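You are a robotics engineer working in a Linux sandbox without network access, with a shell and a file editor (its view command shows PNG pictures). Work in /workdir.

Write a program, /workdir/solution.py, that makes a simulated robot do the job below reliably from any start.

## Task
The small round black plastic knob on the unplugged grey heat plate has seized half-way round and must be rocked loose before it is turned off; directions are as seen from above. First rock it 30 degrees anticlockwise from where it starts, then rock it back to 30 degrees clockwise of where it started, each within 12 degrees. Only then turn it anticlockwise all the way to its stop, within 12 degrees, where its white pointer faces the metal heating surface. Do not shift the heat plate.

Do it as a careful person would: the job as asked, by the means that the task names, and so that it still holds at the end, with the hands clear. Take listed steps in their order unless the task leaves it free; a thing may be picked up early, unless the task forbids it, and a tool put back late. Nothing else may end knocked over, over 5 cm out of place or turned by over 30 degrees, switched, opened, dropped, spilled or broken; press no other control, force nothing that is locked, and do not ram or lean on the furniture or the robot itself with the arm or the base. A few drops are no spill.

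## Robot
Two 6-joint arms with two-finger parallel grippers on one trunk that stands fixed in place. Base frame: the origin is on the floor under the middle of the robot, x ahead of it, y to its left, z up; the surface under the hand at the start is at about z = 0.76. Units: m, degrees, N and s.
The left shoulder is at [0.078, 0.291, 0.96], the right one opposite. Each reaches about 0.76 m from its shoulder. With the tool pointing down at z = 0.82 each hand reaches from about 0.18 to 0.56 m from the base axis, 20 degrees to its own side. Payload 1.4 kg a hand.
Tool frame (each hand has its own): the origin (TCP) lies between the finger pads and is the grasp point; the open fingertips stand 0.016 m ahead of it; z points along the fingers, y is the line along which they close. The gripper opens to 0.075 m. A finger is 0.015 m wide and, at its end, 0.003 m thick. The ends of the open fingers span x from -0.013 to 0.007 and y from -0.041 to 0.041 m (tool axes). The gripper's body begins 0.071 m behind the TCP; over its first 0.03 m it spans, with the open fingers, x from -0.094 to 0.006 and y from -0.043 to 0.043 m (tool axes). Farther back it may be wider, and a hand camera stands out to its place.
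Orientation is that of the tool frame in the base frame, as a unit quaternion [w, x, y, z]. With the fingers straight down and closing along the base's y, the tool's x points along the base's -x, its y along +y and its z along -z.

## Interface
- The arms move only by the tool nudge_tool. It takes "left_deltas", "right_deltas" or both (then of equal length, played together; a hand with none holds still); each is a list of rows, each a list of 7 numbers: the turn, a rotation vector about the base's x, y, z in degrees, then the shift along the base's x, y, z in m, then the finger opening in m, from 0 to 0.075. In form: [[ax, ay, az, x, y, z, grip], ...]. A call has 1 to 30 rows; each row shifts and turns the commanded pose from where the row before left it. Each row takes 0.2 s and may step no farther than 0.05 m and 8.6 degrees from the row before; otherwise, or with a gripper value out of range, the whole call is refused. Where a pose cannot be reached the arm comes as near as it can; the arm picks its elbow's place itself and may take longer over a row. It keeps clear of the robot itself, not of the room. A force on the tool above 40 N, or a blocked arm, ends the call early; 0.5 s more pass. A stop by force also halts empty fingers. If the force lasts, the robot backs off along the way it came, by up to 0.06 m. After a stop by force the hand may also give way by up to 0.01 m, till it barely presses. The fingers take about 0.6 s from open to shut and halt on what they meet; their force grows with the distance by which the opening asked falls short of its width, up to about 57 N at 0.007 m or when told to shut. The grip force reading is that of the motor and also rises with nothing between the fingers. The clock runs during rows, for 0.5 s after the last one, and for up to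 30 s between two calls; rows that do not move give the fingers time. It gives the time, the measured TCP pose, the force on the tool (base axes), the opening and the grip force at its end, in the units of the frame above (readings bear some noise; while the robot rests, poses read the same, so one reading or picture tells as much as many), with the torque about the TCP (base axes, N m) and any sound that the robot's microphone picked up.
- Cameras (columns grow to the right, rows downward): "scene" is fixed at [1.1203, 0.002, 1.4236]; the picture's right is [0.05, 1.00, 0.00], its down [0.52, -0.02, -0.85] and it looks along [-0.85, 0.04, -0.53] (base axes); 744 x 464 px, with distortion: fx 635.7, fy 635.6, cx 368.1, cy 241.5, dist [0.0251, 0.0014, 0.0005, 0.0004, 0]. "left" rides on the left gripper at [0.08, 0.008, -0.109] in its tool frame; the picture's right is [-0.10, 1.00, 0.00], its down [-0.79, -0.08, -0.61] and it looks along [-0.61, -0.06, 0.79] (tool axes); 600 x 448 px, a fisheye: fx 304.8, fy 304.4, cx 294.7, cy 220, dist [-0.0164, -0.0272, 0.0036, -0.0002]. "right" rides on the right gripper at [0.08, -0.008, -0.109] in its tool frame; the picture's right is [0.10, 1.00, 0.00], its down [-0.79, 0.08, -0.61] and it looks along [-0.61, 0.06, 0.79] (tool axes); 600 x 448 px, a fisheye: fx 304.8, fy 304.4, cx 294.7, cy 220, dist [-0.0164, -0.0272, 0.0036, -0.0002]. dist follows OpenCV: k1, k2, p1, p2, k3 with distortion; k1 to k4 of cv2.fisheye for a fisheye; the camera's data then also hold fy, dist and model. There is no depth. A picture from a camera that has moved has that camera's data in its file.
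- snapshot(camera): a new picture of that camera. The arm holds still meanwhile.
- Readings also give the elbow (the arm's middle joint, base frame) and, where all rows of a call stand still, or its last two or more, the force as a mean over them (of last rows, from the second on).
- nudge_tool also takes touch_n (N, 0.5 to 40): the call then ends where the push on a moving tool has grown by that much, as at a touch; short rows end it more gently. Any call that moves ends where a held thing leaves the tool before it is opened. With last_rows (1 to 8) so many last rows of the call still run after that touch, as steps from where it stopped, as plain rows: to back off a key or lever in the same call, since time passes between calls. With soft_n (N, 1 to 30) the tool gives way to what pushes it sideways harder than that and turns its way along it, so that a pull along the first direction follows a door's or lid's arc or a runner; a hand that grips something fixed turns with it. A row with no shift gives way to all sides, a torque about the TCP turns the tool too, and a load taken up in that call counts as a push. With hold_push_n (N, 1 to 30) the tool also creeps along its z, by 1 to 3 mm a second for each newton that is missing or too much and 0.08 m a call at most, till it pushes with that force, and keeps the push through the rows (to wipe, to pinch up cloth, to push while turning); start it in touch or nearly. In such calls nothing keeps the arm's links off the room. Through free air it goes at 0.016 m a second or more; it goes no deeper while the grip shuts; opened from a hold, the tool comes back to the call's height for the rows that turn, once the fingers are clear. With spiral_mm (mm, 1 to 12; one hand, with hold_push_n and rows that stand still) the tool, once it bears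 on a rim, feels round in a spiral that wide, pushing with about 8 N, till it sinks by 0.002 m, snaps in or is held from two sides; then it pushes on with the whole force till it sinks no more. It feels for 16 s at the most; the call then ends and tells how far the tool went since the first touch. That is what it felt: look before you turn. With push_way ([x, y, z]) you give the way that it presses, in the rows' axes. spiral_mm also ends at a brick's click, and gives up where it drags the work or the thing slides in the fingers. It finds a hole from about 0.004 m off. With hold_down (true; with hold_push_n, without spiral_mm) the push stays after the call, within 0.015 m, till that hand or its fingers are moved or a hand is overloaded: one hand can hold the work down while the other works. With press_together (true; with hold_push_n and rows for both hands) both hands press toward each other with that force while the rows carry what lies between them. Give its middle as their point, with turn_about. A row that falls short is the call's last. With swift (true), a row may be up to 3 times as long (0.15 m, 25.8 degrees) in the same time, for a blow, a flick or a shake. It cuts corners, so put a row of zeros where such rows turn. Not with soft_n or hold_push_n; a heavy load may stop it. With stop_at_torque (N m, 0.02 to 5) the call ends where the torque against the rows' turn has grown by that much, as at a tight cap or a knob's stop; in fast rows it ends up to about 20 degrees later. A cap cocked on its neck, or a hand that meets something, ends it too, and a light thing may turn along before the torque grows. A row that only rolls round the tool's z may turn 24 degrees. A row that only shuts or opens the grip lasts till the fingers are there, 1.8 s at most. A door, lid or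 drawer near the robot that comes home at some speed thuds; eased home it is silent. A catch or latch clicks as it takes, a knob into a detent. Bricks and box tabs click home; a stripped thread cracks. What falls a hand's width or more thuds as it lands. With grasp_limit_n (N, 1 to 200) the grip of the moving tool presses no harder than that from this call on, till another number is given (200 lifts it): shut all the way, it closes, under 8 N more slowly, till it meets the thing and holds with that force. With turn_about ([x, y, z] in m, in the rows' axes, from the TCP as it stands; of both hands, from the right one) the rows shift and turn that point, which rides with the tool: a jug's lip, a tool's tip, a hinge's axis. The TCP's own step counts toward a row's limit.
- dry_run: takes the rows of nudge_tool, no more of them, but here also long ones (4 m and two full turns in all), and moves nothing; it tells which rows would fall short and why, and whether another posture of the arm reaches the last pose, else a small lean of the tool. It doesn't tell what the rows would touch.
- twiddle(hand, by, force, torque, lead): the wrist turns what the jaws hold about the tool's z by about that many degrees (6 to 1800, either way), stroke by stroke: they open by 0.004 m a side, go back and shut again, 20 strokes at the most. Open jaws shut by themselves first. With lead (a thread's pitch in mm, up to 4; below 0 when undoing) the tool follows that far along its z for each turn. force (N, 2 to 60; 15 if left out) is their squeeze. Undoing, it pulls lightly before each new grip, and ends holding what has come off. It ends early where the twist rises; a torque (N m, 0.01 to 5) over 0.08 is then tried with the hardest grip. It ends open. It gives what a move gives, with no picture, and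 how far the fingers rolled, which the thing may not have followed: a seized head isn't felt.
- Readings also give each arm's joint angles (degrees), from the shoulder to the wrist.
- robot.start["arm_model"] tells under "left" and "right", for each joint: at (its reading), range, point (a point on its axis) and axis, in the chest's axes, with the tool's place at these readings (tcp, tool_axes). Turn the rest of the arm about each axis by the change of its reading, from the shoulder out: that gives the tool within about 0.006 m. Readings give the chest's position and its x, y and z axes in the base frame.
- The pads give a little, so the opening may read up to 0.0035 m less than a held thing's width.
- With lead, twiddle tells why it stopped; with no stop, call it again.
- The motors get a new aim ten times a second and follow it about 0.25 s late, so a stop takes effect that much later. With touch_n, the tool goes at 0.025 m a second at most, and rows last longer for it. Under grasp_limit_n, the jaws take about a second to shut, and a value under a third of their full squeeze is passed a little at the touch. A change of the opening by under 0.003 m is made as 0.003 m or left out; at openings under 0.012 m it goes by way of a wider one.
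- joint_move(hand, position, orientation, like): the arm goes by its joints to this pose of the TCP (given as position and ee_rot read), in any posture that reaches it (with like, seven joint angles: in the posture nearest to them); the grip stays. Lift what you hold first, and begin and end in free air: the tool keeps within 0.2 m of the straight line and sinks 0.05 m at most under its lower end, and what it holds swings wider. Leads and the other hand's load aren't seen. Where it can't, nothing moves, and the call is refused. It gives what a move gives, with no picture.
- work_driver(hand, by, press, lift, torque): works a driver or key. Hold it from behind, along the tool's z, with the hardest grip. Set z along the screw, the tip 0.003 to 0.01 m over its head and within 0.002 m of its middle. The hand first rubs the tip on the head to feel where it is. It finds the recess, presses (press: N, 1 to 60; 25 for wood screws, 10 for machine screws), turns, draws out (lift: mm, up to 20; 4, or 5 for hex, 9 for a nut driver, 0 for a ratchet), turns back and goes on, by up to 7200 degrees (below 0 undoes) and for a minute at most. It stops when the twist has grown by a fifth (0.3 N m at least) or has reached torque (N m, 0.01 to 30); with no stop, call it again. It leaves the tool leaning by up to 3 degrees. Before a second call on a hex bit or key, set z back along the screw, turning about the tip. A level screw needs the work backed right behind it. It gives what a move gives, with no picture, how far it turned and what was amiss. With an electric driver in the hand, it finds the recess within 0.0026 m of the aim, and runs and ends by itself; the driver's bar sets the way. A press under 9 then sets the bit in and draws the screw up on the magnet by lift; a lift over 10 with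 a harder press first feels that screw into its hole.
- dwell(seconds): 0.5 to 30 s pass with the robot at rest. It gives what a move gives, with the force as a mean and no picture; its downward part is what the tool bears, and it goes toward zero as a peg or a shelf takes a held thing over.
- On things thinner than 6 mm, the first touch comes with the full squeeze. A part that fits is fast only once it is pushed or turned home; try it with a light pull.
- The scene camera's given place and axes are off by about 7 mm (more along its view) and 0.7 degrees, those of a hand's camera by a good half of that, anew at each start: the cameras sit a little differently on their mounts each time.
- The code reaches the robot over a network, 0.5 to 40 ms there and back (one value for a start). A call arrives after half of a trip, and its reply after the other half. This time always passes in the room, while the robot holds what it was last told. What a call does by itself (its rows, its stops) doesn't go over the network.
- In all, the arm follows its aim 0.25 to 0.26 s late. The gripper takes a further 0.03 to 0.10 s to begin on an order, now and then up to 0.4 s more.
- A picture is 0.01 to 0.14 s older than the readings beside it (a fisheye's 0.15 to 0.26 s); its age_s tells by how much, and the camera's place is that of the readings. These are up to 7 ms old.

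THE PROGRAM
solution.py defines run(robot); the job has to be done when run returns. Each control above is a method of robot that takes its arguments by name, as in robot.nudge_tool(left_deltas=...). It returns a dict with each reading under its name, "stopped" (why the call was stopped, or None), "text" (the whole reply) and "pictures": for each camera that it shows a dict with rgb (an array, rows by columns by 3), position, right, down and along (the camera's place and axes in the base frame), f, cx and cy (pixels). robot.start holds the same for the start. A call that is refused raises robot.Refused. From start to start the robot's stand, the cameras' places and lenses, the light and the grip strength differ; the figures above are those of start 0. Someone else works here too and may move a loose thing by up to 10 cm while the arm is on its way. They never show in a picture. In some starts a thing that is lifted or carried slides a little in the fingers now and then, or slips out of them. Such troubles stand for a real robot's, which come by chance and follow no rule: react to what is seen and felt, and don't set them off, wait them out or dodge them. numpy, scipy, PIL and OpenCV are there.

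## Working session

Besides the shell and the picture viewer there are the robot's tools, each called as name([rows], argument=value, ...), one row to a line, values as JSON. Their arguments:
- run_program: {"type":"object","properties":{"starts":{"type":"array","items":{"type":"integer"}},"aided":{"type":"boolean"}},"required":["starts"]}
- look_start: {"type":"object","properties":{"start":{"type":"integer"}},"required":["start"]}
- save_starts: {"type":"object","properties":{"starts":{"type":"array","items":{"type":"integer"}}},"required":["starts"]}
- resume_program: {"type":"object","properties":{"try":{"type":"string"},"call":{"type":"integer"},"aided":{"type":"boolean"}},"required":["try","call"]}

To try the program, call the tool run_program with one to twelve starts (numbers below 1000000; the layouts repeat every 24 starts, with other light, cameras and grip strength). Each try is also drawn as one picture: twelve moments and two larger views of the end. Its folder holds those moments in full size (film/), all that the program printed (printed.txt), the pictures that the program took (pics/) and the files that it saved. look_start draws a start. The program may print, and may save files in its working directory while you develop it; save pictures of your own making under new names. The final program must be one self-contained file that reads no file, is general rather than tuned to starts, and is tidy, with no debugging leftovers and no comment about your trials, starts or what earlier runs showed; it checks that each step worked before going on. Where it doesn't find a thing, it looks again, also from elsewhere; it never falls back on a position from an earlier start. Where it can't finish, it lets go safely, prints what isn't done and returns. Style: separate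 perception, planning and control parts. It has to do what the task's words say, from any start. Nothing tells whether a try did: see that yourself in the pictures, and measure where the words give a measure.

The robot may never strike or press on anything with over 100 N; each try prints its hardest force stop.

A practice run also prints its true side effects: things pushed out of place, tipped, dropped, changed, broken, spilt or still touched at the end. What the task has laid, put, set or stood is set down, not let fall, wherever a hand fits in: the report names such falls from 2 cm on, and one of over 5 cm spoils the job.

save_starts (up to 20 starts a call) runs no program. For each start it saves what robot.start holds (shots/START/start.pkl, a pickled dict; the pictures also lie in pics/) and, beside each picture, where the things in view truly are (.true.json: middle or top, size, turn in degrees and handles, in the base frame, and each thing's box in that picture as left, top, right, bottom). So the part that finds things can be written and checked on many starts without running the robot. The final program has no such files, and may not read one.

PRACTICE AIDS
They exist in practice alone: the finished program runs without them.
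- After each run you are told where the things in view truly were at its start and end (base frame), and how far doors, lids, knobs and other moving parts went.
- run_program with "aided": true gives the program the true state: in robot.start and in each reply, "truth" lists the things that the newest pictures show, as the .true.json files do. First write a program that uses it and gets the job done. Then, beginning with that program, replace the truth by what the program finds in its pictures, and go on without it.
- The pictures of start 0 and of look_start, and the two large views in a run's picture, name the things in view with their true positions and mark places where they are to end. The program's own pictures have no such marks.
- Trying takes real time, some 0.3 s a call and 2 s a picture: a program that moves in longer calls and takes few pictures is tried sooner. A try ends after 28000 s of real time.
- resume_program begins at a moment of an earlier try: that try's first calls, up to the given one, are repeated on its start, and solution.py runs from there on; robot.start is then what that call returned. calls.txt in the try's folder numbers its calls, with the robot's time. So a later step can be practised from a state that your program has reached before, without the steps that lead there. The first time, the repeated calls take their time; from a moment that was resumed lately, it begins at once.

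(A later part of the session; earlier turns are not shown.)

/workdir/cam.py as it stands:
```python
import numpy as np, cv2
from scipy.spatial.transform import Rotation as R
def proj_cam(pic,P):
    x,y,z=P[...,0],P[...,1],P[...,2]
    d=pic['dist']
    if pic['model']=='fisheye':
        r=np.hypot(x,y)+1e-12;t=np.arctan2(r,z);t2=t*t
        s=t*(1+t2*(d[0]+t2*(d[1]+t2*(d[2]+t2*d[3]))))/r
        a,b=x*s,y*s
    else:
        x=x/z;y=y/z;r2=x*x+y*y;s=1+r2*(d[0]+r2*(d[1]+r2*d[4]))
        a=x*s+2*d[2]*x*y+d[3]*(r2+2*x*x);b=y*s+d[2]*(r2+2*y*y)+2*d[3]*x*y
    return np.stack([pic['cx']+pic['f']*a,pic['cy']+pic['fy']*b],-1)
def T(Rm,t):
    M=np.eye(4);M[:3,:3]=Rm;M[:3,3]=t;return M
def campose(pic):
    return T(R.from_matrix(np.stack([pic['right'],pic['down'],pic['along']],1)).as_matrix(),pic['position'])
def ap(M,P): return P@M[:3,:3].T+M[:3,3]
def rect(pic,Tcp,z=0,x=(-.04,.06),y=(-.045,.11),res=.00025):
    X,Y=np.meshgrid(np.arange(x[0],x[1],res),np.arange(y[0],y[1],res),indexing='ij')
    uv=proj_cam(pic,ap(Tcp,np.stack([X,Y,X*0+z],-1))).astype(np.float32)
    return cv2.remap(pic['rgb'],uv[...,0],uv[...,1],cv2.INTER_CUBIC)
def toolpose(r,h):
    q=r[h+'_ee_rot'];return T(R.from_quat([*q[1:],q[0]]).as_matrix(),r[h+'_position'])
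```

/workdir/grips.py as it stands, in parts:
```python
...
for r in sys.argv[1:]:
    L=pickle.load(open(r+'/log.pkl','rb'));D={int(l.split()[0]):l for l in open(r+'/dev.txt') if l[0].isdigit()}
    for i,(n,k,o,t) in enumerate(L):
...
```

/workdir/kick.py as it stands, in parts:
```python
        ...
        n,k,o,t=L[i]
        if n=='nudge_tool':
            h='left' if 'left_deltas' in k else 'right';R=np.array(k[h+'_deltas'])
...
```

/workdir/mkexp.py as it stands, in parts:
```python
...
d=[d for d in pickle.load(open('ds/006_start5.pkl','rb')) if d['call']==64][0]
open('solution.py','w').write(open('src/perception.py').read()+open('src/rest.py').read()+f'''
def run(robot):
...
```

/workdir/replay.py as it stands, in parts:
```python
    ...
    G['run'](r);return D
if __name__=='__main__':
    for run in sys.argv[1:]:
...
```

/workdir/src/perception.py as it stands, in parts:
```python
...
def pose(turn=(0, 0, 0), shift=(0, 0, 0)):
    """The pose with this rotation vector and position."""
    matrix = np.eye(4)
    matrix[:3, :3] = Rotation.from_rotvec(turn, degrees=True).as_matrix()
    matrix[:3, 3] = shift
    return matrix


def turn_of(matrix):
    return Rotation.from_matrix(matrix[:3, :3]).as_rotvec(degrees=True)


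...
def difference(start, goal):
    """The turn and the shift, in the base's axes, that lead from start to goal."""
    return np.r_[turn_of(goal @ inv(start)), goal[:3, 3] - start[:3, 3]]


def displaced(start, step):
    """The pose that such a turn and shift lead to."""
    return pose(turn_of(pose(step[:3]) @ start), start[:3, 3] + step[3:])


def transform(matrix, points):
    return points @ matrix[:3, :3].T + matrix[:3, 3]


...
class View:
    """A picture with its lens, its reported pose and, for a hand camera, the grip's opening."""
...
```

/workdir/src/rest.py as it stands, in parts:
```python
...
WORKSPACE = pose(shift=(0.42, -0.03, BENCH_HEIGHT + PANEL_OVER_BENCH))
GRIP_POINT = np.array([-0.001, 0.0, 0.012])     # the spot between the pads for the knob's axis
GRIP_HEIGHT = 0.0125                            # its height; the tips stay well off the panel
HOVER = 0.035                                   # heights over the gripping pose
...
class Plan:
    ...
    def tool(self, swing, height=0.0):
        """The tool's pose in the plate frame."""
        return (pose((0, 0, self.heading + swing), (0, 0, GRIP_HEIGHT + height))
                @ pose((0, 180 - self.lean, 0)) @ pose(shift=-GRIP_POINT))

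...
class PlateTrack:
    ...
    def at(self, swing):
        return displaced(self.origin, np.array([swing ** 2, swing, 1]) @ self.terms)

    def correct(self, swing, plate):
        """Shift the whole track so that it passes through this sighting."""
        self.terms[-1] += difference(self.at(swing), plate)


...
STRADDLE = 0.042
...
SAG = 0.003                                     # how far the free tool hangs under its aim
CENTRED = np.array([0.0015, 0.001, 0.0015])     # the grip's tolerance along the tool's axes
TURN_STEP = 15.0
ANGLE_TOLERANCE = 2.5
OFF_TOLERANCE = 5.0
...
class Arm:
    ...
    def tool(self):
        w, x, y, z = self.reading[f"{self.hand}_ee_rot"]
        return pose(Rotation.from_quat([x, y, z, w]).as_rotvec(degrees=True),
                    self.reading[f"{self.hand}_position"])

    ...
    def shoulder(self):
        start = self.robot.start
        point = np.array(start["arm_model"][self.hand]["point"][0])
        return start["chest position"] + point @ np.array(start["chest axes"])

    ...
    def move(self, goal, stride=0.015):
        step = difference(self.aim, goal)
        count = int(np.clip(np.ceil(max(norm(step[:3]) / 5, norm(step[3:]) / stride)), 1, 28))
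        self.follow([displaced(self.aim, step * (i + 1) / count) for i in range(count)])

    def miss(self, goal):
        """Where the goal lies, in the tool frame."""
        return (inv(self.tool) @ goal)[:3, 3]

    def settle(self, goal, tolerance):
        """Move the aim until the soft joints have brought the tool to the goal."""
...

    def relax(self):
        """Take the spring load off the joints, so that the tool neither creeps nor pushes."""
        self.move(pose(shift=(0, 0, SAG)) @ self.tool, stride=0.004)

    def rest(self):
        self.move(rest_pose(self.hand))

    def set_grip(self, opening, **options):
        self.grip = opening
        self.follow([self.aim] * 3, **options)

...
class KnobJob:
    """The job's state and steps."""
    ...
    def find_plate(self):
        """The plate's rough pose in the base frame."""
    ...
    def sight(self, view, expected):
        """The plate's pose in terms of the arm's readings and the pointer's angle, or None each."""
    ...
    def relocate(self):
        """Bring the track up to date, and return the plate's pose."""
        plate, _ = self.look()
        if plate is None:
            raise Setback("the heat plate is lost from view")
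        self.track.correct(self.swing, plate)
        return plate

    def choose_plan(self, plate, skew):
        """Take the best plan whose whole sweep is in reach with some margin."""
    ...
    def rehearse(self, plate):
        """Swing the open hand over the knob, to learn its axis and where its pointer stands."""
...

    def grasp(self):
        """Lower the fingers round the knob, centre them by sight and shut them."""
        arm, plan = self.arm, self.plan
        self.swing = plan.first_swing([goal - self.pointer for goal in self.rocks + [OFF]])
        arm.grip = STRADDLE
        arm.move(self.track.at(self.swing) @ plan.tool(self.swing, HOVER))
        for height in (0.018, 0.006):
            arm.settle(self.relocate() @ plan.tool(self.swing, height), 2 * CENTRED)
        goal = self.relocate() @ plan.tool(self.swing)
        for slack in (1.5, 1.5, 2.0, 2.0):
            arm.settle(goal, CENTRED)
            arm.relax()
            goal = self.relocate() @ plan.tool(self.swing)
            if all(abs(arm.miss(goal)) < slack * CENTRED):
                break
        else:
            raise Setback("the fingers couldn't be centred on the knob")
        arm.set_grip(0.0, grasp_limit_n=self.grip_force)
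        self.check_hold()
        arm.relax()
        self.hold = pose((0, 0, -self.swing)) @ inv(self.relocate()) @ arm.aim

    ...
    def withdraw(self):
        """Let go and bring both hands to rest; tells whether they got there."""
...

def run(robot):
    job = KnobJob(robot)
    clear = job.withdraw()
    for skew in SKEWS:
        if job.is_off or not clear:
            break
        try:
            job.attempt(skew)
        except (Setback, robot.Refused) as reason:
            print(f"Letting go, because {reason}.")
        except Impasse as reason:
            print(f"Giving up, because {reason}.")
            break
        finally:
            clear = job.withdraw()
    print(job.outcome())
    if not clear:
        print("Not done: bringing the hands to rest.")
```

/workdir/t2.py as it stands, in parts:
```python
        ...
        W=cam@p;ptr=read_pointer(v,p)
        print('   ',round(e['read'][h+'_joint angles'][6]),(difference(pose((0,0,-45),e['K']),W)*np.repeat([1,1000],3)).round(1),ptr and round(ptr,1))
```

resume_program(try="010_start0", call=38, aided=true)

```text
start 0: the program ran to its end; ended at 51 s after 62 calls; force stops 0; side effects: heat dial is still touched; picture: runs/012_start0/film.png
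truly, at the start (base frame, m): heat plate dial middle [0.405, 0.045, 0.812], turned to 90.0 degrees (shut 0.0, open 180.0); bottle cap middle [0.276, -0.29, 0.883], turned -135.0 degrees; bottom cover middle [0.148, -0.17, 0.762], turned -133.0 degrees; heat plate plug middle [0.417, -0.148, 0.781], turned -136.0 degrees; small dish middle [0.339, -0.226, 0.771], turned -135.0 degrees; heat plate cord middle [0.459, -0.083, 0.813]; alcohol bottle middle [0.276, -0.29, 0.824], turned -135.0 degrees; heat plate middle [0.488, 0.007, 0.785], turned -135.0 degrees; screen cloth middle [0.209, -0.374, 0.761], its own corners [[0.211, -0.273, 0.761], [0.113, -0.37, 0.761], [0.206, -0.471, 0.761], [0.304, -0.374, 0.761]], 100% lying open; phone middle [0.46, -0.304, 0.764], turned -131.0 degrees; phone middle [0.4, -0.371, 0.764], turned -138.0 degrees; small taped carton middle [0.571, -0.172, 0.771], turned -107.0 degrees; precision screwdriver middle [0.584, 0.243, 0.767], turned 39.0 degrees; silver driver swivel middle [0.623, 0.195, 0.77], turned to -0.0 degrees (shut 0.0, open 360.0); test key middle [0.266, -0.461, 0.776], slid to -0.0 (shut 0.0, open 0.002); battery tester middle [0.304, -0.46, 0.771], turned -135.0 degrees
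truly, at the end (base frame, m): heat plate dial middle [0.405, 0.045, 0.812], turned to 89.9 degrees (shut 0.0, open 180.0); heat plate middle [0.488, 0.007, 0.785], turned -135.0 degrees; bottle cap middle [0.276, -0.29, 0.883], turned -135.0 degrees; heat plate cord middle [0.458, -0.082, 0.811]; alcohol bottle middle [0.276, -0.29, 0.824], turned -135.0 degrees; heat plate plug middle [0.416, -0.147, 0.781], turned -136.0 degrees; small dish middle [0.339, -0.226, 0.771], turned -135.0 degrees; bottom cover middle [0.148, -0.17, 0.762], turned -133.0 degrees; silver driver swivel middle [0.623, 0.195, 0.77], turned to -0.0 degrees (shut 0.0, open 360.0); precision screwdriver middle [0.584, 0.243, 0.767], turned 39.0 degrees; notebook cover middle [0.665, 0.1, 0.77], turned to -0.0 degrees (shut 0.0, open 180.0); notebook middle [0.665, 0.1, 0.765], turned -140.0 degrees; screen cloth middle [0.209, -0.374, 0.761], its own corners [[0.211, -0.273, 0.761], [0.113, -0.37, 0.761], [0.206, -0.471, 0.761], [0.304, -0.374, 0.761]], 100% lying open; memory stick middle [0.666, 0.117, 0.775], turned -132.0 degrees; small taped carton middle [0.571, -0.172, 0.771], turned -107.0 degrees; earbud case lid middle [0.689, 0.076, 0.788], turned to -0.0 degrees (shut 0.0, open 105.0)
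truly, parts that move: heat plate dial turns from 0 (shut) to 180 (open) degrees: 90 at the start, 89.9 to 90 on the way, 89.9 at the end; silver driver swivel turns from 0 (shut) to 360 (open) degrees: -0 at the start, -0 to -0 on the way, -0 at the end; test key slides from 0 (shut) to 2 (open) mm: -0 at the start, -0 to -0 on the way, -0 at the end; notebook cover turns from 0 (shut) to 180 (open) degrees: -0 at the start, -0 to -0 on the way, -0 at the end; earbud case lid turns from 0 (shut) to 105 (open) degrees: -0 at the start, -0 to -0 on the way, -0 at the end
```

```bash
cd /workdir; cat runs/012_start0/dev.txt | head -50
```

```text
47.9 [0.4025, 0.0515, 0.8297] 0.0235 22.4
0 [([.488 .007 .785] -135.0 0) ([.416 -.147 .781] -136.0 3) [.405 .045 .812] [[.535 -.109 .784] [.529 -.097 .815] [.389 -.08 .797] [.395 -.125 .791]]]
51.3 [0.4025, 0.0515, 0.8297] 0.0235
```

```bash
cd /workdir; cat > mkexp2.py <<'E'
import sys
open('solution.py','w').write(open('src/perception.py').read()+open('src/rest.py').read()+'''
def run(robot):
    np.set_printoptions(linewidth=200,suppress=True)
    F=open('dev.txt','w');last=[None];st={}
    job=KnobJob(robot);job.withdraw();plate=job.find_plate();job.choose_plan(plate,0);job.rehearse(plate)
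    a,plan=job.arm,job.plan;h=a.hand;job.swing=-30.;a.grip=STRADDLE;print(plan,file=F)
    a.move(job.track.at(-30)@plan.tool(-30,HOVER))
    for z in (.018,.006): a.settle(job.relocate()@plan.tool(-30,z),2*CENTRED)
    def rep(tag):
        o=robot.snapshot(camera=h);p,_=job.sight(View(o['pictures'][h],a.opening),job.track.at(job.swing))
        t={x['name']:x for x in o['truth']}
        g=None if p is None else (-a.miss(p@plan.tool(job.swing))*[1000,1000,-1000]).round(1)
        if p is not None: job.track.correct(job.swing,p)
        pl=t.get('heat plate plug',{})
        s=(t['heat plate']['centre'],t['heat plate']['yaw'],pl.get('yaw'),pl.get('tilt'),[c[2] for c in t.get('heat plate cord',{}).get('corners',[])])
        print(tag,a.reading['clock'],g,a.opening,a.reading[h+'_finger_force'],s if s!=last[0] else '',file=F,flush=True);last[0]=s
        st['big']=abs(t['heat plate']['yaw']+135)>10
    def goto(z,y=0.):
        a.settle(job.track.at(job.swing)@plan.tool(job.swing,z)@pose(shift=(0,y,0)),CENTRED*[1,1,.7]);a.relax()
    def grip(n=25.):
        try: a.set_grip(0.,grasp_limit_n=n)
        except Setback as e: print(e,file=F)
'''+sys.stdin.read())
E
python3 mkexp2.py <<'E'
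    for z in [-.002]*7+[.002]*7:
        goto(z);rep('pre ');grip();rep('grip')
        if st['big']: break
        a.set_grip(STRADDLE);robot.dwell(seconds=15)
E
```

```text
(no output)
```

run_program(starts=[0,1,5], aided=true)

```text
start 0: the program ran to its end; ended at 396 s after 164 calls; force stops 0; side effects: none; picture: runs/013_start0/film.png
truly, at the start (base frame, m): heat plate dial middle [0.405, 0.045, 0.812], turned to 90.0 degrees (shut 0.0, open 180.0); bottle cap middle [0.276, -0.29, 0.883], turned -135.0 degrees; bottom cover middle [0.148, -0.17, 0.762], turned -133.0 degrees; heat plate plug middle [0.417, -0.148, 0.781], turned -136.0 degrees; small dish middle [0.339, -0.226, 0.771], turned -135.0 degrees; heat plate cord middle [0.459, -0.083, 0.813]; alcohol bottle middle [0.276, -0.29, 0.824], turned -135.0 degrees; heat plate middle [0.488, 0.007, 0.785], turned -135.0 degrees; screen cloth middle [0.209, -0.374, 0.761], its own corners [[0.211, -0.273, 0.761], [0.113, -0.37, 0.761], [0.206, -0.471, 0.761], [0.304, -0.374, 0.761]], 100% lying open; phone middle [0.46, -0.304, 0.764], turned -131.0 degrees; phone middle [0.4, -0.371, 0.764], turned -138.0 degrees; small taped carton middle [0.571, -0.172, 0.771], turned -107.0 degrees; precision screwdriver middle [0.584, 0.243, 0.767], turned 39.0 degrees; silver driver swivel middle [0.623, 0.195, 0.77], turned to -0.0 degrees (shut 0.0, open 360.0); test key middle [0.266, -0.461, 0.776], slid to -0.0 (shut 0.0, open 0.002); battery tester middle [0.304, -0.46, 0.771], turned -135.0 degrees
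truly, at the end (base frame, m): heat plate dial middle [0.403, 0.051, 0.812], turned to 89.3 degrees (shut 0.0, open 180.0); heat plate middle [0.487, 0.017, 0.785], turned -133.0 degrees; bottle cap middle [0.276, -0.29, 0.883], turned -135.0 degrees; heat plate cord middle [0.455, -0.09, 0.821]; alcohol bottle middle [0.276, -0.29, 0.824], turned -135.0 degrees; heat plate plug middle [0.419, -0.15, 0.782], turned -126.0 degrees; small dish middle [0.339, -0.226, 0.771], turned -135.0 degrees; bottom cover middle [0.148, -0.17, 0.762], turned -133.0 degrees; precision screwdriver middle [0.584, 0.243, 0.767], turned 39.0 degrees; silver driver swivel middle [0.623, 0.195, 0.77], turned to -0.0 degrees (shut 0.0, open 360.0); notebook cover middle [0.665, 0.1, 0.77], turned to -0.0 degrees (shut 0.0, open 180.0); notebook middle [0.665, 0.1, 0.765], turned -140.0 degrees; screen cloth middle [0.209, -0.374, 0.761], its own corners [[0.211, -0.273, 0.761], [0.113, -0.37, 0.761], [0.206, -0.471, 0.761], [0.304, -0.374, 0.761]], 100% lying open; memory stick middle [0.666, 0.117, 0.775], turned -132.0 degrees; small taped carton middle [0.571, -0.172, 0.771], turned -107.0 degrees; earbud case lid middle [0.689, 0.076, 0.788], turned to -0.0 degrees (shut 0.0, open 105.0)
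truly, parts that move: heat plate dial turns from 0 (shut) to 180 (open) degrees: 90 at the start, 89.3 to 90 on the way, 89.3 at the end; silver driver swivel turns from 0 (shut) to 360 (open) degrees: -0 at the start, -0 to -0 on the way, -0 at the end; test key slides from 0 (shut) to 2 (open) mm: -0 at the start, -0 to -0 on the way, -0 at the end; notebook cover turns from 0 (shut) to 180 (open) degrees: -0 at the start, -0 to -0 on the way, -0 at the end; earbud case lid turns from 0 (shut) to 105 (open) degrees: -0 at the start, -0 to -0 on the way, -0 at the end

start 1: the program ran to its end; ended at 247 s after 111 calls; force stops 0; side effects: heat plate was pushed out of place; heat plate cord was pushed out of place; picture: runs/013_start1/film.png
truly, at the start (base frame, m): heat plate dial middle [0.441, 0.009, 0.812], turned to 90.0 degrees (shut 0.0, open 180.0); heat plate plug middle [0.453, -0.183, 0.781], turned -136.0 degrees; heat plate cord middle [0.494, -0.118, 0.813]; bottle cap middle [0.311, -0.325, 0.883], turned -135.0 degrees; small dish middle [0.375, -0.262, 0.771], turned -135.0 degrees; alcohol bottle middle [0.311, -0.325, 0.824], turned -135.0 degrees; heat plate middle [0.523, -0.028, 0.785], turned -135.0 degrees; phone middle [0.495, -0.339, 0.764], turned -131.0 degrees; small taped carton middle [0.606, -0.207, 0.771], turned -107.0 degrees; bottom cover middle [0.184, -0.205, 0.762], turned -133.0 degrees; phone middle [0.435, -0.407, 0.764], turned -138.0 degrees; screen cloth middle [0.244, -0.409, 0.761], its own corners [[0.246, -0.308, 0.761], [0.148, -0.405, 0.761], [0.241, -0.506, 0.761], [0.339, -0.41, 0.761]], 100% lying open; sealed antistatic bag middle [0.712, -0.118, 0.762]; tester contact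 pins middle [0.383, -0.503, 0.778], slid to -0.0 (shut 0.0, open 0.002); battery tester middle [0.339, -0.495, 0.771], turned -135.0 degrees; test key middle [0.301, -0.496, 0.776], slid to -0.0 (shut 0.0, open 0.002)
truly, at the end (base frame, m): heat plate dial middle [0.441, 0.025, 0.812], turned to 90.4 degrees (shut 0.0, open 180.0); heat plate middle [0.531, 0.039, 0.785], turned -102.0 degrees; heat plate cord middle [0.557, -0.063, 0.828]; bottle cap middle [0.311, -0.325, 0.883], turned -135.0 degrees; heat plate plug middle [0.546, -0.127, 0.779], turned -89.0 degrees; alcohol bottle middle [0.311, -0.325, 0.824], turned -135.0 degrees; bottom cover middle [0.184, -0.205, 0.762], turned -133.0 degrees; small dish middle [0.375, -0.262, 0.771], turned -135.0 degrees; silver driver swivel middle [0.658, 0.16, 0.77], turned to -0.0 degrees (shut 0.0, open 360.0); precision screwdriver middle [0.619, 0.207, 0.767], turned 39.0 degrees; small taped carton middle [0.606, -0.207, 0.771], turned -107.0 degrees; memory stick middle [0.704, 0.086, 0.775], turned -133.0 degrees; notebook cover middle [0.711, 0.084, 0.77], turned to -0.0 degrees (shut 0.0, open 180.0); notebook middle [0.711, 0.084, 0.765], turned -144.0 degrees; earbud case lid middle [0.725, 0.046, 0.788], turned to -0.0 degrees (shut 0.0, open 105.0); earbud case middle [0.725, 0.046, 0.777], turned -144.0 degrees
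truly, parts that move: heat plate dial turns from 0 (shut) to 180 (open) degrees: 90 at the start, 89 to 90.4 on the way, 90.4 at the end; tester contact pins slides from 0 (shut) to 2 (open) mm: -0 at the start, -0 to -0 on the way, -0 at the end; test key slides from 0 (shut) to 2 (open) mm: -0 at the start, -0 to -0 on the way, -0 at the end; silver driver swivel turns from 0 (shut) to 360 (open) degrees: -0 at the start, -0 to -0 on the way, -0 at the end; notebook cover turns from 0 (shut) to 180 (open) degrees: -0 at the start, -0 to -0 on the way, -0 at the end; earbud case lid turns from 0 (shut) to 105 (open) degrees: -0 at the start, -0 to -0 on the way, -0 at the end

start 5: the program ran to its end; ended at 175 s after 86 calls; force stops 0; side effects: heat plate plug tipped; heat plate was pushed out of place; heat plate cord was pushed out of place; heat dial is still touched; picture: runs/013_start5/film.png
truly, at the start (base frame, m): heat plate dial middle [0.476, -0.026, 0.812], turned to 90.0 degrees (shut 0.0, open 180.0); bottle cap middle [0.346, -0.361, 0.883], turned -135.0 degrees; bottom cover middle [0.219, -0.24, 0.762], turned -133.0 degrees; heat plate plug middle [0.488, -0.219, 0.781], turned -136.0 degrees; alcohol bottle middle [0.346, -0.361, 0.824], turned -135.0 degrees; heat plate cord middle [0.53, -0.154, 0.813]; small dish middle [0.41, -0.297, 0.771], turned -135.0 degrees; heat plate middle [0.559, -0.064, 0.785], turned -135.0 degrees; precision screwdriver middle [0.654, 0.172, 0.767], turned 39.0 degrees; opening card middle [0.635, 0.288, 0.763], turned -110.0 degrees; silver driver swivel middle [0.694, 0.124, 0.77], turned to -0.0 degrees (shut 0.0, open 360.0); screen cloth middle [0.28, -0.445, 0.761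], its own corners [[0.282, -0.344, 0.761], [0.183, -0.44, 0.761], [0.277, -0.542, 0.761], [0.375, -0.445, 0.761]], 100% lying open; phone middle [0.53, -0.375, 0.764], turned -131.0 degrees; tweezers leg middle [0.707, 0.233, 0.768], turned to -0.0 degrees (shut 0.0, open 5.0); phone middle [0.47, -0.442, 0.764], turned -138.0 degrees; toothbrush middle [0.729, 0.188, 0.77], turned -31.0 degrees
truly, at the end (base frame, m): heat plate dial middle [0.481, -0.021, 0.812], turned to 123.0 degrees (shut 0.0, open 180.0); heat plate middle [0.57, -0.001, 0.785], turned -98.0 degrees; heat plate cord middle [0.602, -0.1, 0.832]; heat plate plug middle [0.586, -0.162, 0.778], turned -90.0 degrees; silver driver swivel middle [0.694, 0.124, 0.77], turned to -0.0 degrees (shut 0.0, open 360.0); precision screwdriver middle [0.654, 0.172, 0.767], turned 39.0 degrees; small taped carton middle [0.641, -0.243, 0.771], turned -107.0 degrees; memory stick middle [0.744, 0.049, 0.775], turned -130.0 degrees; small dish middle [0.41, -0.297, 0.771], turned -135.0 degrees; notebook cover middle [0.754, 0.049, 0.77], turned to -0.0 degrees (shut 0.0, open 180.0); notebook middle [0.754, 0.049, 0.765], turned -139.0 degrees; earbud case lid middle [0.767, 0.01, 0.788], turned to -0.0 degrees (shut 0.0, open 105.0); earbud case middle [0.767, 0.01, 0.777], turned -137.0 degrees; sealed antistatic bag middle [0.747, -0.154, 0.762]; toothbrush middle [0.729, 0.188, 0.77], turned -31.0 degrees; bottom cover middle [0.219, -0.24, 0.762], turned -133.0 degrees
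truly, parts that move: heat plate dial turns from 0 (shut) to 180 (open) degrees: 90 at the start, 89.9 to 123 on the way, 123 at the end; silver driver swivel turns from 0 (shut) to 360 (open) degrees: -0 at the start, -0 to -0 on the way, -0 at the end; tweezers leg turns from 0 (shut) to 5 (open) degrees: -0 at the start, -0 to -0 on the way, -0 at the end; test key slides from 0 (shut) to 2 (open) mm: -0 at the start, -0 to -0 on the way, -0 at the end; notebook cover turns from 0 (shut) to 180 (open) degrees: -0 at the start, -0 to -0 on the way, -0 at the end; earbud case lid turns from 0 (shut) to 105 (open) degrees: -0 at the start, -0 to -0 on the way, -0 at the end
```

```bash
cd /workdir; cat runs/013_start*/dev.txt
```

```text
Plan(hand='left', heading=np.float64(4.783708051151336), lean=13.5, sweep=68)
pre  49.8 [-0.8 -1.9  0.2] 0.0422 0.0 ([0.488, 0.007, 0.785], -135.0, -136.0, 1, [0.782, 0.812, 0.802, 0.793])
grip 52.4 [-1.1 -0.   0.2] 0.0235 22.3 ([0.488, 0.007, 0.785], -135.0, -136.0, 3, [0.784, 0.815, 0.797, 0.791])
pre  74.3 [-4.8 -3.4 -2. ] 0.0422 0.1 ([0.488, 0.017, 0.785], -133.0, -130.0, 7, [0.784, 0.809, 0.809, 0.796])
grip 77.0 [-4.7  0.1 -1.5] 0.0235 22.3 ([0.488, 0.017, 0.785], -133.0, -129.0, 7, [0.784, 0.809, 0.809, 0.796])
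pre  99.8 [ 1.3 -2.4 -1.8] 0.0422 0.2 
grip 102.5 [ 1.6  0.  -1.5] 0.0235 22.0 ([0.488, 0.017, 0.785], -133.0, -129.0, 8, [0.784, 0.809, 0.81, 0.796])
pre  121.0 [ 1.7  0.2 -1. ] 0.0422 0.1 
grip 123.6 [ 2.8  0.  -0.3] 0.0235 22.2 ([0.487, 0.017, 0.785], -133.0, -129.0, 8, [0.784, 0.809, 0.81, 0.796])
pre  145.5 [ 1.7  1.  -2.1] 0.0422 0.1 ([0.487, 0.017, 0.785], -133.0, -128.0, 8, [0.784, 0.809, 0.81, 0.797])
grip 148.1 [ 1.4  0.  -1.2] 0.0235 22.2 
pre  166.4 [ 0.7  1.  -0.9] 0.0422 0.1 
grip 169.0 [ 0.8  0.1 -0.9] 0.0235 22.4 
pre  192.0 [ 2.4  1.2 -0.5] 0.0422 0.0 ([0.488, 0.017, 0.785], -133.0, -128.0, 8, [0.784, 0.809, 0.81, 0.797])
grip 194.7 [3.1 0.1 0.7] 0.0235 22.8 ([0.488, 0.017, 0.785], -133.0, -127.0, 8, [0.784, 0.809, 0.81, 0.797])
pre  219.2 [2.  0.8 1.3] 0.0422 0.1 ([0.488, 0.017, 0.785], -133.0, -127.0, 8, [0.784, 0.809, 0.81, 0.796])
grip 221.9 [2.2 0.1 2.2] 0.0235 21.9 
pre  242.6 [1.8 0.9 2.7] 0.0422 0.1 ([0.488, 0.017, 0.785], -133.0, -127.0, 8, [0.784, 0.784, 0.81, 0.796])
the left arm stopped short: stopped in row 4 (left hand): the held thing left the tool; the commanded pose is now the measured one
grip 245.5 [-2.3  2.5  8.9] 0.0 43.7 ([0.488, 0.017, 0.785], -133.0, -127.0, 8, [0.784, 0.784, 0.811, 0.797])
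pre  268.2 [ 0.8 -0.2  3.8] 0.0422 0.0 
grip 271.6 [-2.   0.4  9. ] 0.0 12.0 ([0.488, 0.017, 0.785], -133.0, -127.0, 8, [0.784, 0.784, 0.812, 0.797])
pre  304.2 [ 2.5 -2.5  0.7] 0.0418 0.0 ([0.488, 0.017, 0.785], -133.0, -127.0, 9, [0.784, 0.784, 0.812, 0.797])
grip 306.8 [ 1.6 -0.1  2.3] 0.0235 22.3 
pre  327.6 [ 1.2 -0.7  2.2] 0.0422 0.0 
the left arm stopped short: stopped in row 3 (left hand): the held thing left the tool; the commanded pose is now the measured one
grip 330.2 [-1.1 -0.5  9.2] 0.0 40.1 ([0.488, 0.017, 0.785], -133.0, -127.0, 10, [0.784, 0.784, 0.813, 0.797])
pre  353.8 [ 0.4 -1.3  1.8] 0.0422 0.1 
grip 356.4 [ 1.1 -0.   1.6] 0.0235 22.8 ([0.488, 0.017, 0.785], -133.0, -127.0, 10, [0.784, 0.784, 0.814, 0.798])
pre  376.1 [ 0.8 -0.2  2.1] 0.0422 0.0 ([0.488, 0.017, 0.785], -133.0, -126.0, 10, [0.784, 0.784, 0.814, 0.798])
grip 378.9 [ 1.6 -0.   3.2] 0.0235 22.8 ([0.487, 0.017, 0.785], -133.0, -126.0, 10, [0.784, 0.784, 0.814, 0.798])
Plan(hand='left', heading=np.float64(7.2933702669913885), lean=13.5, sweep=68)
pre  40.2 [ 2.1 -1.1  2.4] 0.0421 0.0 ([0.523, -0.028, 0.785], -135.0, -136.0, 1, [0.782, 0.812, 0.802, 0.793])
grip 42.8 [ 1.9 -0.1  3.3] 0.0235 21.9 
pre  66.0 [ 0.6 -0.2  0.2] 0.0424 0.2 
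grip 68.5 [-1.7 -0.1  1.7] 0.0232 21.5 
pre  91.5 [-0.2 -1.   1.7] 0.0424 0.0 
grip 94.1 [-0.2 -0.1  1.7] 0.0232 21.6 
pre  117.1 [ 0.9 -1.4 -0.1] 0.0424 0.1 
grip 119.6 [ 0.9 -0.   1.1] 0.0232 21.5 
pre  143.5 [ 1.7 -1.5 -1.2] 0.0424 0.2 
grip 146.1 [ 1.1 -0.   0. ] 0.0232 21.5 
pre  169.9 [ 0.2 -0.5 -0.7] 0.0424 0.2 
grip 172.5 [-1.9 -0.   0.6] 0.0232 21.0 
pre  193.1 [-0.7 -0.1  3.3] 0.0424 0.0 
grip 195.6 [ 0.6 -0.   2.4] 0.0232 21.9 
pre  214.2 [ 0.7 -0.7  4.2] 0.0424 0.1 
grip 217.6 [-2.8  0.6  8.7] 0.0 21.1 
pre  243.9 [ 0.1 -2.   4.7] 0.0421 0.0 
grip 247.2 None 0.0 3.0 ([0.531, 0.039, 0.785], -102.0, -89.0, 32, [0.784, 0.808, 0.831, 0.804])
Plan(hand='right', heading=np.float64(78.70813330477552), lean=13.5, sweep=68)
pre  41.3 [0.  0.6 1.2] 0.042 0.1 ([0.559, -0.064, 0.785], -135.0, -136.0, 1, [0.782, 0.812, 0.802, 0.793])
grip 43.9 [-0.9 -0.1  2. ] 0.0232 21.5 
pre  66.9 [ 2.1 -0.5 -2.5] 0.0423 0.1 
grip 69.5 [ 0.9 -0.1  0.5] 0.0232 21.3 ([0.559, -0.063, 0.785], -135.0, -136.0, 1, [0.782, 0.812, 0.802, 0.793])
pre  95.6 [ 1.2  0.  -3. ] 0.0423 0.2 
grip 98.2 [-0.7 -0.   1.4] 0.0232 21.1 
pre  120.1 [ 1.6 -0.2 -1.5] 0.0423 0.2 
grip 122.7 [-0.5 -0.   1.3] 0.0232 21.8 
pre  144.6 [ 0.   1.  -0.5] 0.0423 0.1 
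grip 147.2 [ 0.1 -0.  -0.1] 0.0232 21.6 
pre  172.4 [0.9 1.5 0.1] 0.0423 0.0 
grip 175.2 None 0.0232 22.9 ([0.57, -0.001, 0.785], -98.0, -90.0, 41, [0.784, 0.808, 0.838, 0.806])
```

```bash
cd /workdir; cat > js.py <<'E'
import sys;sys.path.insert(0,'src')
from perception import *
import pickle
from cam import toolpose
np.set_printoptions(precision=2,suppress=True,linewidth=220)
def jac(st,h,q):
    m=st['arm_model'][h];T=np.eye(4);A=[];P=[]
    for at,p,a,qq in zip(m['at'],m['point'],m['axis'],q):
        p=np.array(p);a=np.array(a);A.append(T[:3,:3]@a);P.append(transform(T,p))
        T=T@pose(shift=p)@pose(a*(qq-at))@pose(shift=-p)
    tcp=transform(T,np.array(m['tcp']))
    J=np.array([np.r_[a,np.cross(a,tcp-p)*np.pi/180] for a,p in zip(A,P)]).T
    return J[:,[0,1,3,4,5,6]]
def series(r,h):
    L=pickle.load(open(r+'/log.pkl','rb'));st=pickle.load(open(f"shots/{r.split('start')[-1]}/start.pkl",'rb'))
    aim=toolpose(st,h);prev=aim;out=[]
    for i,(n,k,o,t) in enumerate(L):
        if n=='nudge_tool' and h+'_deltas' in k:
            for row in k[h+'_deltas']: aim=displaced(aim,np.array(row[:6]))
            T=toolpose(o,h)
            if o['stopped']: aim=T
            J=jac(st,h,o[h+'_joint angles'])
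            out.append((i+1,row[6],T,np.linalg.solve(J,difference(T,aim)),np.linalg.solve(J,difference(prev,T)),J));prev=T
    return out
if __name__=='__main__':
    r,h,a,b=sys.argv[1:5];S=series(r,h)
    for i,g,T,e,dq,J in S:
        if int(a)<=i<=int(b): print(i,g,T[:3,3]*1000,'e',e,'dq',dq);JJ=J
    print(JJ*np.repeat([1,1000],3)[:,None])
E
python3 js.py runs/006_start5 right 18 74;python3 js.py runs/010_start5 right 28 46; python3 -c "
import pickle;print(pickle.load(open('shots/5/start.pkl','rb'))['arm_model']['right'])"
```

```text
18 0.042 [471.1 -24.4 853.4] e [ 0.06 -0.61 -0.2   0.17 -0.36 -0.03] dq [  0.17  -1.35   4.97  -7.49  -5.58 -33.22]
20 0.042 [471.5 -23.  850.4] e [ 0.18 -0.74  0.32 -0.36 -0.12  0.1 ] dq [ 0.01  0.01  0.7  -1.06 -0.34 -0.2 ]
21 0.042 [471.8 -22.5 849.5] e [ 0.28 -0.84  0.86 -0.93  0.02  0.13] dq [ 0.02 -0.01  0.24 -0.38 -0.03  0.01]
22 0.042 [470.5 -22.  844.6] e [ 0.27 -0.7  -0.1  -0.15  0.16  0.17] dq [ 0.12 -0.22  1.54 -1.47 -0.02  0.  ]
23 0.042 [470.5 -22.1 844.7] e [ 0.32 -0.62 -0.45  0.03  0.3   0.22] dq [-0.01 -0.02  0.02  0.   -0.   -0.01]
24 0.042 [472.3 -20.7 848.1] e [ 0.28 -0.53 -0.08 -0.08  0.27  0.23] dq [ 0.07 -0.   -0.74  0.31  0.17  0.03]
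25 0.042 [472.3 -20.8 848.1] e [ 0.29 -0.44 -0.02 -0.06  0.31  0.26] dq [-0.01 -0.02  0.03 -0.02 -0.   -0.01]
27 0.042 [472.3 -20.4 842.4] e [ 0.33 -0.01  0.04 -0.17  0.11  0.17] dq [ 0.08  0.06  1.21 -1.46  0.16  0.17]
28 0.042 [471.7 -20.3 838.5] e [ 0.41  0.56 -0.54  0.29  0.19  0.36] dq [-0.01 -0.08  1.07 -1.12 -0.22 -0.22]
29 0.042 [471.1 -19.8 837.2] e [ 0.38  0.39  0.36 -0.64  0.13  0.46] dq [ 0.1   0.72 -1.08  0.94  0.04  0.01]
30 0.042 [471.9 -18.9 835.9] e [ 0.36  0.63  0.26 -0.33  0.07  0.43] dq [ 0.03 -0.12  0.55 -0.85  0.02  0.12]
31 0.042 [471.2 -19.6 833. ] e [ 0.37  0.76 -0.14  0.06 -0.    0.46] dq [-0.01  0.08  0.51 -0.42  0.02 -0.01]
33 0.042 [471.2 -19.6 832.9] e [ 0.37  0.75 -0.14  0.08  0.01  0.57] dq [ 0.    0.01  0.   -0.02 -0.01 -0.11]
34 0.042 [456.4 -22.8 865.7] e [ 0.44 -1.   -0.44  0.45  0.18  0.64] dq [ 0.61 -2.92 -2.34  7.02 -0.05  0.6 ]
35 0.075 [456.4 -22.7 866.2] e [ 0.43 -1.   -0.33  0.34  0.18  0.63] dq [ 0.01  0.   -0.12  0.12  0.    0.01]
37 0.075 [ 253.9 -221.7  988.9] e [ 0.3  -0.62  0.35  0.34 -0.51  0.41] dq [-30.12 -43.23  13.9   41.94  -2.64 -30.07]
41 0.075 [465.  -30.5 893.6] e [ 0.51  0.02  0.64 -0.42 -0.2   0.04] dq [   6.45   75.74 -113.36   24.32   -2.8   -27.17]
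43 0.075 [475.9 -25.6 861.6] e [ 0.12  0.36  0.06 -0.03 -0.55  0.  ] dq [ -0.48   7.56  -7.15  11.49  -8.51 -62.47]
45 0.075 [469.1 -29.3 851.1] e [ 0.12 -0.73 -0.29  0.18 -0.01  0.73] dq [-0.1  -0.59  3.61 -4.67  6.11 29.56]
47 0.075 [468.  -26.8 852.1] e [ 0.23 -0.78 -0.16  0.08  0.33  0.75] dq [-0.08 -0.58  0.83 -0.48  7.57 33.07]
49 0.075 [470.1 -22.7 861.9] e [ 0.11  0.27  0.   -0.11  0.37  0.65] dq [-0.13  0.45 -3.22  6.    5.93 33.7 ]
51 0.075 [472.4 -20.1 862.2] e [ 0.16  0.43 -0.13  0.11  0.7   0.92] dq [-0.17  2.61 -5.06  8.52  2.31 30.79]
53 0.042 [471.3 -25.8 852.2] e [ 0.24 -1.13  0.51 -0.52 -0.16  0.09] dq [  0.21  -0.93   4.15  -6.51  -5.14 -32.94]
55 0.042 [471.6 -23.7 849.1] e [ 0.33 -0.88  0.1  -0.21 -0.12  0.17] dq [ 0.18 -0.73  2.11 -2.36 -0.01  0.01]
56 0.042 [471.4 -23.4 848.9] e [ 0.45 -0.93  0.5  -0.81 -0.1   0.21] dq [ 0.04  0.01  0.03 -0.03  0.01  0.04]
57 0.042 [472.5 -22.2 847. ] e [ 0.54 -0.82  0.14 -0.24 -0.02  0.38] dq [ 0.04 -0.16  0.78 -1.19 -0.04 -0.1 ]
59 0.042 [473.2 -19.2 843.1] e [ 0.52 -0.55  0.69 -0.45 -0.09  0.41] dq [ 0.27  0.21  0.56 -1.26  0.11  0.11]
60 0.042 [471.8 -18.5 838.9] e [ 0.51 -0.19  0.48 -0.23  0.03  0.48] dq [ 0.11  0.02  0.93 -0.91 -0.15  0.01]
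61 0.042 [471.1 -18.  838.7] e [ 0.43  0.06  0.82 -0.61  0.03  0.45] dq [ 0.1   0.12 -0.18  0.24  0.06  0.11]
62 0.042 [471.2 -18.  835.8] e [ 0.38  0.32  0.49 -0.16 -0.    0.46] dq [ 0.02  0.06  0.57 -0.72  0.07  0.  ]
63 0.042 [469.7 -18.9 833.7] e [ 0.38  0.44  0.24 -0.13  0.16  0.58] dq [-0.04  0.16  0.16  0.13 -0.18 -0.11]
65 0.042 [469.9 -18.9 829.4] e [ 0.34  0.44  0.6  -0.53  0.17  0.63] dq [-0.    0.47  0.12 -0.43  0.03  0.  ]
66 0.042 [470.1 -19.  826.3] e [ 0.33  0.44  0.65 -0.55  0.19  0.7 ] dq [-0.02  0.21  0.34 -0.55 -0.01 -0.02]
67 0.042 [470.4 -18.8 825.6] e [ 0.32  0.56  0.6  -0.41  0.25  0.78] dq [-0.01 -0.04  0.26 -0.37 -0.04 -0.02]
68 0.042 [469.9 -19.6 822. ] e [ 0.35  0.23  0.65 -0.42  0.27  0.66] dq [-0.05  0.44 -0.02 -0.01  0.02  0.2 ]
69 0.042 [469.8 -19.5 822.1] e [ 0.35  0.07  0.71 -0.44  0.3   0.6 ] dq [ 0.02 -0.01  0.    0.01  0.    0.02]
70 0.042 [469.8 -19.7 821.9] e [ 0.31 -0.23  0.99 -0.67  0.15  0.63] dq [ 0.05  0.14 -0.22  0.21  0.19 -0.08]
71 0.042 [469.6 -19.5 821.9] e [ 0.25 -0.46  1.16 -0.81  0.06  0.59] dq [ 0.03 -0.01  0.03 -0.01  0.01  0.03]
72 0.042 [470.1 -19.9 822.1] e [ 0.27 -0.42  0.87 -0.5  -0.05  0.53] dq [-0.06 -0.26  0.46 -0.45  0.03  0.03]
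73 0.042 [469.9 -19.7 822.1] e [ 0.23 -0.48  0.74 -0.36 -0.16  0.46] dq [ 0.03 -0.01  0.03 -0.01  0.01  0.03]
74 0.042 [469.6 -19.9 822.2] e [ 0.19 -0.64  0.82 -0.49 -0.29  0.49] dq [ 0.01  0.09 -0.19  0.26  0.02 -0.09]
[[ 0.   -0.56 -0.56 -0.56 -0.81  0.25]
 [ 0.    0.83  0.83  0.83 -0.54  0.03]
 [ 1.    0.    0.    0.   -0.22 -0.97]
 [-4.89 -2.   -4.3  -3.54  1.65  0.  ]
 [ 7.15 -1.34 -2.88 -2.37 -2.43  0.77]
 [ 0.   -8.31 -4.62 -0.32 -0.08  0.02]]
28 0.042 [472.4 -19.1 834.9] e [ 0.02  0.21  1.33 -1.02  0.21 -0.07] dq [ 0.12  0.25 -0.   -0.49  0.04 -0.02]
29 0.042 [471.5 -20.6 829.3] e [ 0.07  0.16  1.05 -0.77  0.22  0.06] dq [-0.06  0.23  0.85 -0.77  0.05 -0.05]
30 0.042 [472.7 -19.4 834.5] e [-0.04 -0.39  1.22 -0.84 -0.01 -0.04] dq [ 0.04  0.24 -1.65  1.41  0.01  0.04]
32 0.042 [472.9 -19.  832.9] e [-0.   -0.56  2.01 -1.3   0.08  0.01] dq [ 0.01 -0.    0.38 -0.54 -0.03  0.01]
33 0.042 [469.4 -21.3 826. ] e [ 0.02 -0.53  1.04 -0.83  0.12  0.02] dq [ 0.01 -0.13  1.79 -1.09  0.04  0.04]
34 0.042 [469.7 -21.4 826.7] e [ 0.12 -0.55  0.92 -0.87  0.29  0.1 ] dq [-0.06 -0.06 -0.04  0.04 -0.11 -0.05]
35 0.042 [470.8 -20.2 828.5] e [ 0.1  -0.71  1.43 -1.23  0.27  0.09] dq [ 0.09  0.13 -0.65  0.34  0.14  0.06]
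36 0.042 [471.4 -19.8 831.6] e [ 0.   -0.21  0.4  -0.2   0.    0.  ] dq [-0.    0.05 -0.81  0.76 -0.   -0.  ]
38 0.042 [471.4 -19.5 831.6] e [-0.01 -0.45  1.24 -0.92 -0.07  0.  ] dq [ 0.03  0.05 -0.09  0.05  0.01  0.03]
39 0.042 [471.4 -19.6 830.5] e [ 0.01 -0.68  1.8  -1.37 -0.12  0.04] dq [-0.01  0.04  0.18 -0.22 -0.   -0.01]
40 0.042 [472.1 -19.2 834.8] e [-0.02 -0.06  0.4  -0.25 -0.07 -0.  ] dq [ 0.02 -0.09 -0.82  0.82  0.07  0.  ]
42 0.042 [472.7 -18.6 833.6] e [-0.01 -0.25  1.32 -0.81 -0.1   0.03] dq [ 0.03 -0.01  0.31 -0.55  0.04  0.01]
43 0.042 [470.1 -20.2 828.3] e [ 0.01 -0.42  1.13 -0.89 -0.06  0.04] dq [-0.01  0.02  1.15 -0.67 -0.06  0.03]
44 0.042 [469.7 -20.4 830.5] e [-0.02 -0.11  0.03 -0.08 -0.03  0.09] dq [ 0.02 -0.04 -0.44  0.64  0.03 -0.09]
46 0.0 [470.6 -20.5 835.9] e [ 0. -0.  0. -0.  0.  0.] dq [-0.16 -0.1  -1.06  1.11 -0.27 -0.02]
[[ 0.   -0.55 -0.55 -0.55 -0.81  0.24]
 [ 0.    0.83  0.83  0.83 -0.54  0.03]
 [ 1.    0.   -0.   -0.   -0.22 -0.97]
 [-4.88 -1.81 -4.12 -3.55  1.64 -0.  ]
 [ 7.16 -1.2  -2.74 -2.36 -2.43  0.77]
 [ 0.   -8.31 -4.63 -0.29 -0.1   0.02]]
{'at': [28.92, 12.17, 0.0, 93.76, 73.75, 89.66, 29.02], 'range': [[-148.0, 173.0], [-88.0, 118.0], [0.0, 0.0], [2.0, 175.0], [-88.0, 88.0], [2.0, 178.0], [-118.0, 118.0]], 'point': [[0.06, -0.3, -0.0409], [0.0775, -0.2903, 0.0], [0.0775, -0.2903, 0.0], [0.1262, -0.2634, 0.2581], [0.3468, -0.1415, 0.2485], [0.3818, -0.1222, 0.1747], [0.3473, -0.141, 0.1392]], 'axis': [[0.0, 0.0, 1.0], [-0.4836, 0.8753, 0.0], [0.0, 0.0, 0.0], [-0.4836, 0.8753, 0.0], [-0.4836, 0.8753, 0.0], [-0.8753, -0.4836, -0.0056], [0.002, 0.0079, -1.0]], 'slides': [False, False, False, False, False, False, False], 'tcp': [0.3035, -0.1399, 0.0081], 'tool_axes': [[-1.0, 0.0016, -0.002], [0.0016, 1.0, 0.0079], [0.002, 0.0079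, -1.0]]}
```

```bash
cd /workdir; python3 - <<'E'
s=open('src/rest.py').read()
def rep(a,b):
    global s
    assert s.count(a)==1,(s.count(a),a);s=s.replace(a,b)
rep("np.array([-0.001, 0.0, 0.012])","np.array([-0.001, 0.0, 0.010])")
rep("GRIP_HEIGHT = 0.0125 ","GRIP_HEIGHT = 0.012  ")
rep("CENTRED = np.array([0.0015, 0.001, 0.0015]) ","CENTRED = np.array([0.0012, 0.0004, 0.001]) ")
a=s.index("    def miss(");b=s.index("    def relax(self)")
s=s[:a]+'''    def joint_axes(self):
        """Each joint's axis and a point on it in the base frame, from the shoulder out."""
        model = self.robot.start["arm_model"][self.hand]
        turns = np.subtract(self.reading[f"{self.hand}_joint angles"], model["at"])
        link = pose(turn_of(np.transpose(self.reading["chest axes"])), self.reading["chest position"])
        axes, points = [], []
        for turn, axis, point in zip(turns, np.array(model["axis"]), np.array(model["point"])):
            axes.append(link[:3, :3] @ axis)
            points.append(transform(link, point))
            link = link @ pose(turn * axis, point) @ pose(shift=-point)
        return np.array(axes), np.array(points)

    def trim(self, shift):
        """Shift the tool in its own axes by elbow and wrist alone, since the shoulder sticks."""
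        axes, points = (part[LIGHT_JOINTS] for part in self.joint_axes())
        shift = self.tool[:3, :3] @ shift
        turns = np.linalg.solve(np.cross(axes, self.tool[:3, 3] - points).T, shift)
        self.move(displaced(self.aim, np.r_[np.degrees(turns) @ axes, shift]), stride=0.003)

'''+s[b:]
rep("TURN_STEP = 15.0\n","LIGHT_JOINTS = slice(3, 6)                      # the elbow and the wrist's first two\nTURN_STEP = 15.0\n")
rep('''    def grasp(self):''','''    def miss(self, plate, height):
        """Where the spot at this height over the grip lies, from the tool's grip point."""
        spot = np.array([0, 0, GRIP_HEIGHT + height])
        return transform(inv(self.arm.tool) @ plate, spot) - GRIP_POINT

    def grasp(self):''')
open('src/rest.py','w').write(s)
E
cat > mkexp2.py <<'E'
import sys
open('solution.py','w').write(open('src/perception.py').read()+open('src/rest.py').read()+'''
def run(robot):
    np.set_printoptions(linewidth=200,suppress=True)
    F=open('dev.txt','w');G=open('steer.txt','w');last=[None];st={}
    job=KnobJob(robot);job.withdraw();plate=job.find_plate();job.choose_plan(plate,0);job.rehearse(plate)
    a,plan=job.arm,job.plan;h=a.hand;job.swing=-30.;a.grip=STRADDLE;print(plan,file=F)
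    a.move(job.track.at(-30)@plan.tool(-30,HOVER))
    def goto(z,y=0.,tol=CENTRED):
        for i in range(20):
            m=job.miss(job.relocate(),z)+[0,y,0];print(z,y,i,(m*1000).round(1),file=G,flush=True)
            if all(abs(m)<tol): break
            a.trim(.7*m)
        st['n']=i
    goto(.016,tol=.003);goto(.005,tol=.002)
    def rep(tag):
        o=robot.snapshot(camera=h);p,_=job.sight(View(o['pictures'][h],a.opening),job.track.at(job.swing))
        t={x['name']:x for x in o['truth']}
        g=None if p is None else (-job.miss(p,0)*[1000,1000,-1000]).round(1)
        if p is not None: job.track.correct(job.swing,p)
        pl=t.get('heat plate plug',{})
        s=(t['heat plate']['centre'],t['heat plate']['yaw'],pl.get('yaw'),pl.get('tilt'),[c[2] for c in t.get('heat plate cord',{}).get('corners',[])])
        print(tag,st.pop('n',''),a.reading['clock'],g,a.opening,a.reading[h+'_finger_force'],s if s!=last[0] else '',file=F,flush=True,end='\\n' if tag=='open' else '| ');last[0]=s
        st['big']=abs(t['heat plate']['yaw']+135)>1
    def grip(n=25.):
        try: a.set_grip(0.,grasp_limit_n=n)
        except Setback as e: print(e,file=F)
'''+sys.stdin.read())
E
python3 mkexp2.py <<'E'
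    for y in [.002,-.002,.003,-.003]*2:
        goto(0,y);rep('pre');grip(3);rep('soft');grip(15);rep('firm')
        a.set_grip(STRADDLE);robot.dwell(seconds=10);rep('open')
        if st['big']: break
E
```

```text
(no output)
```

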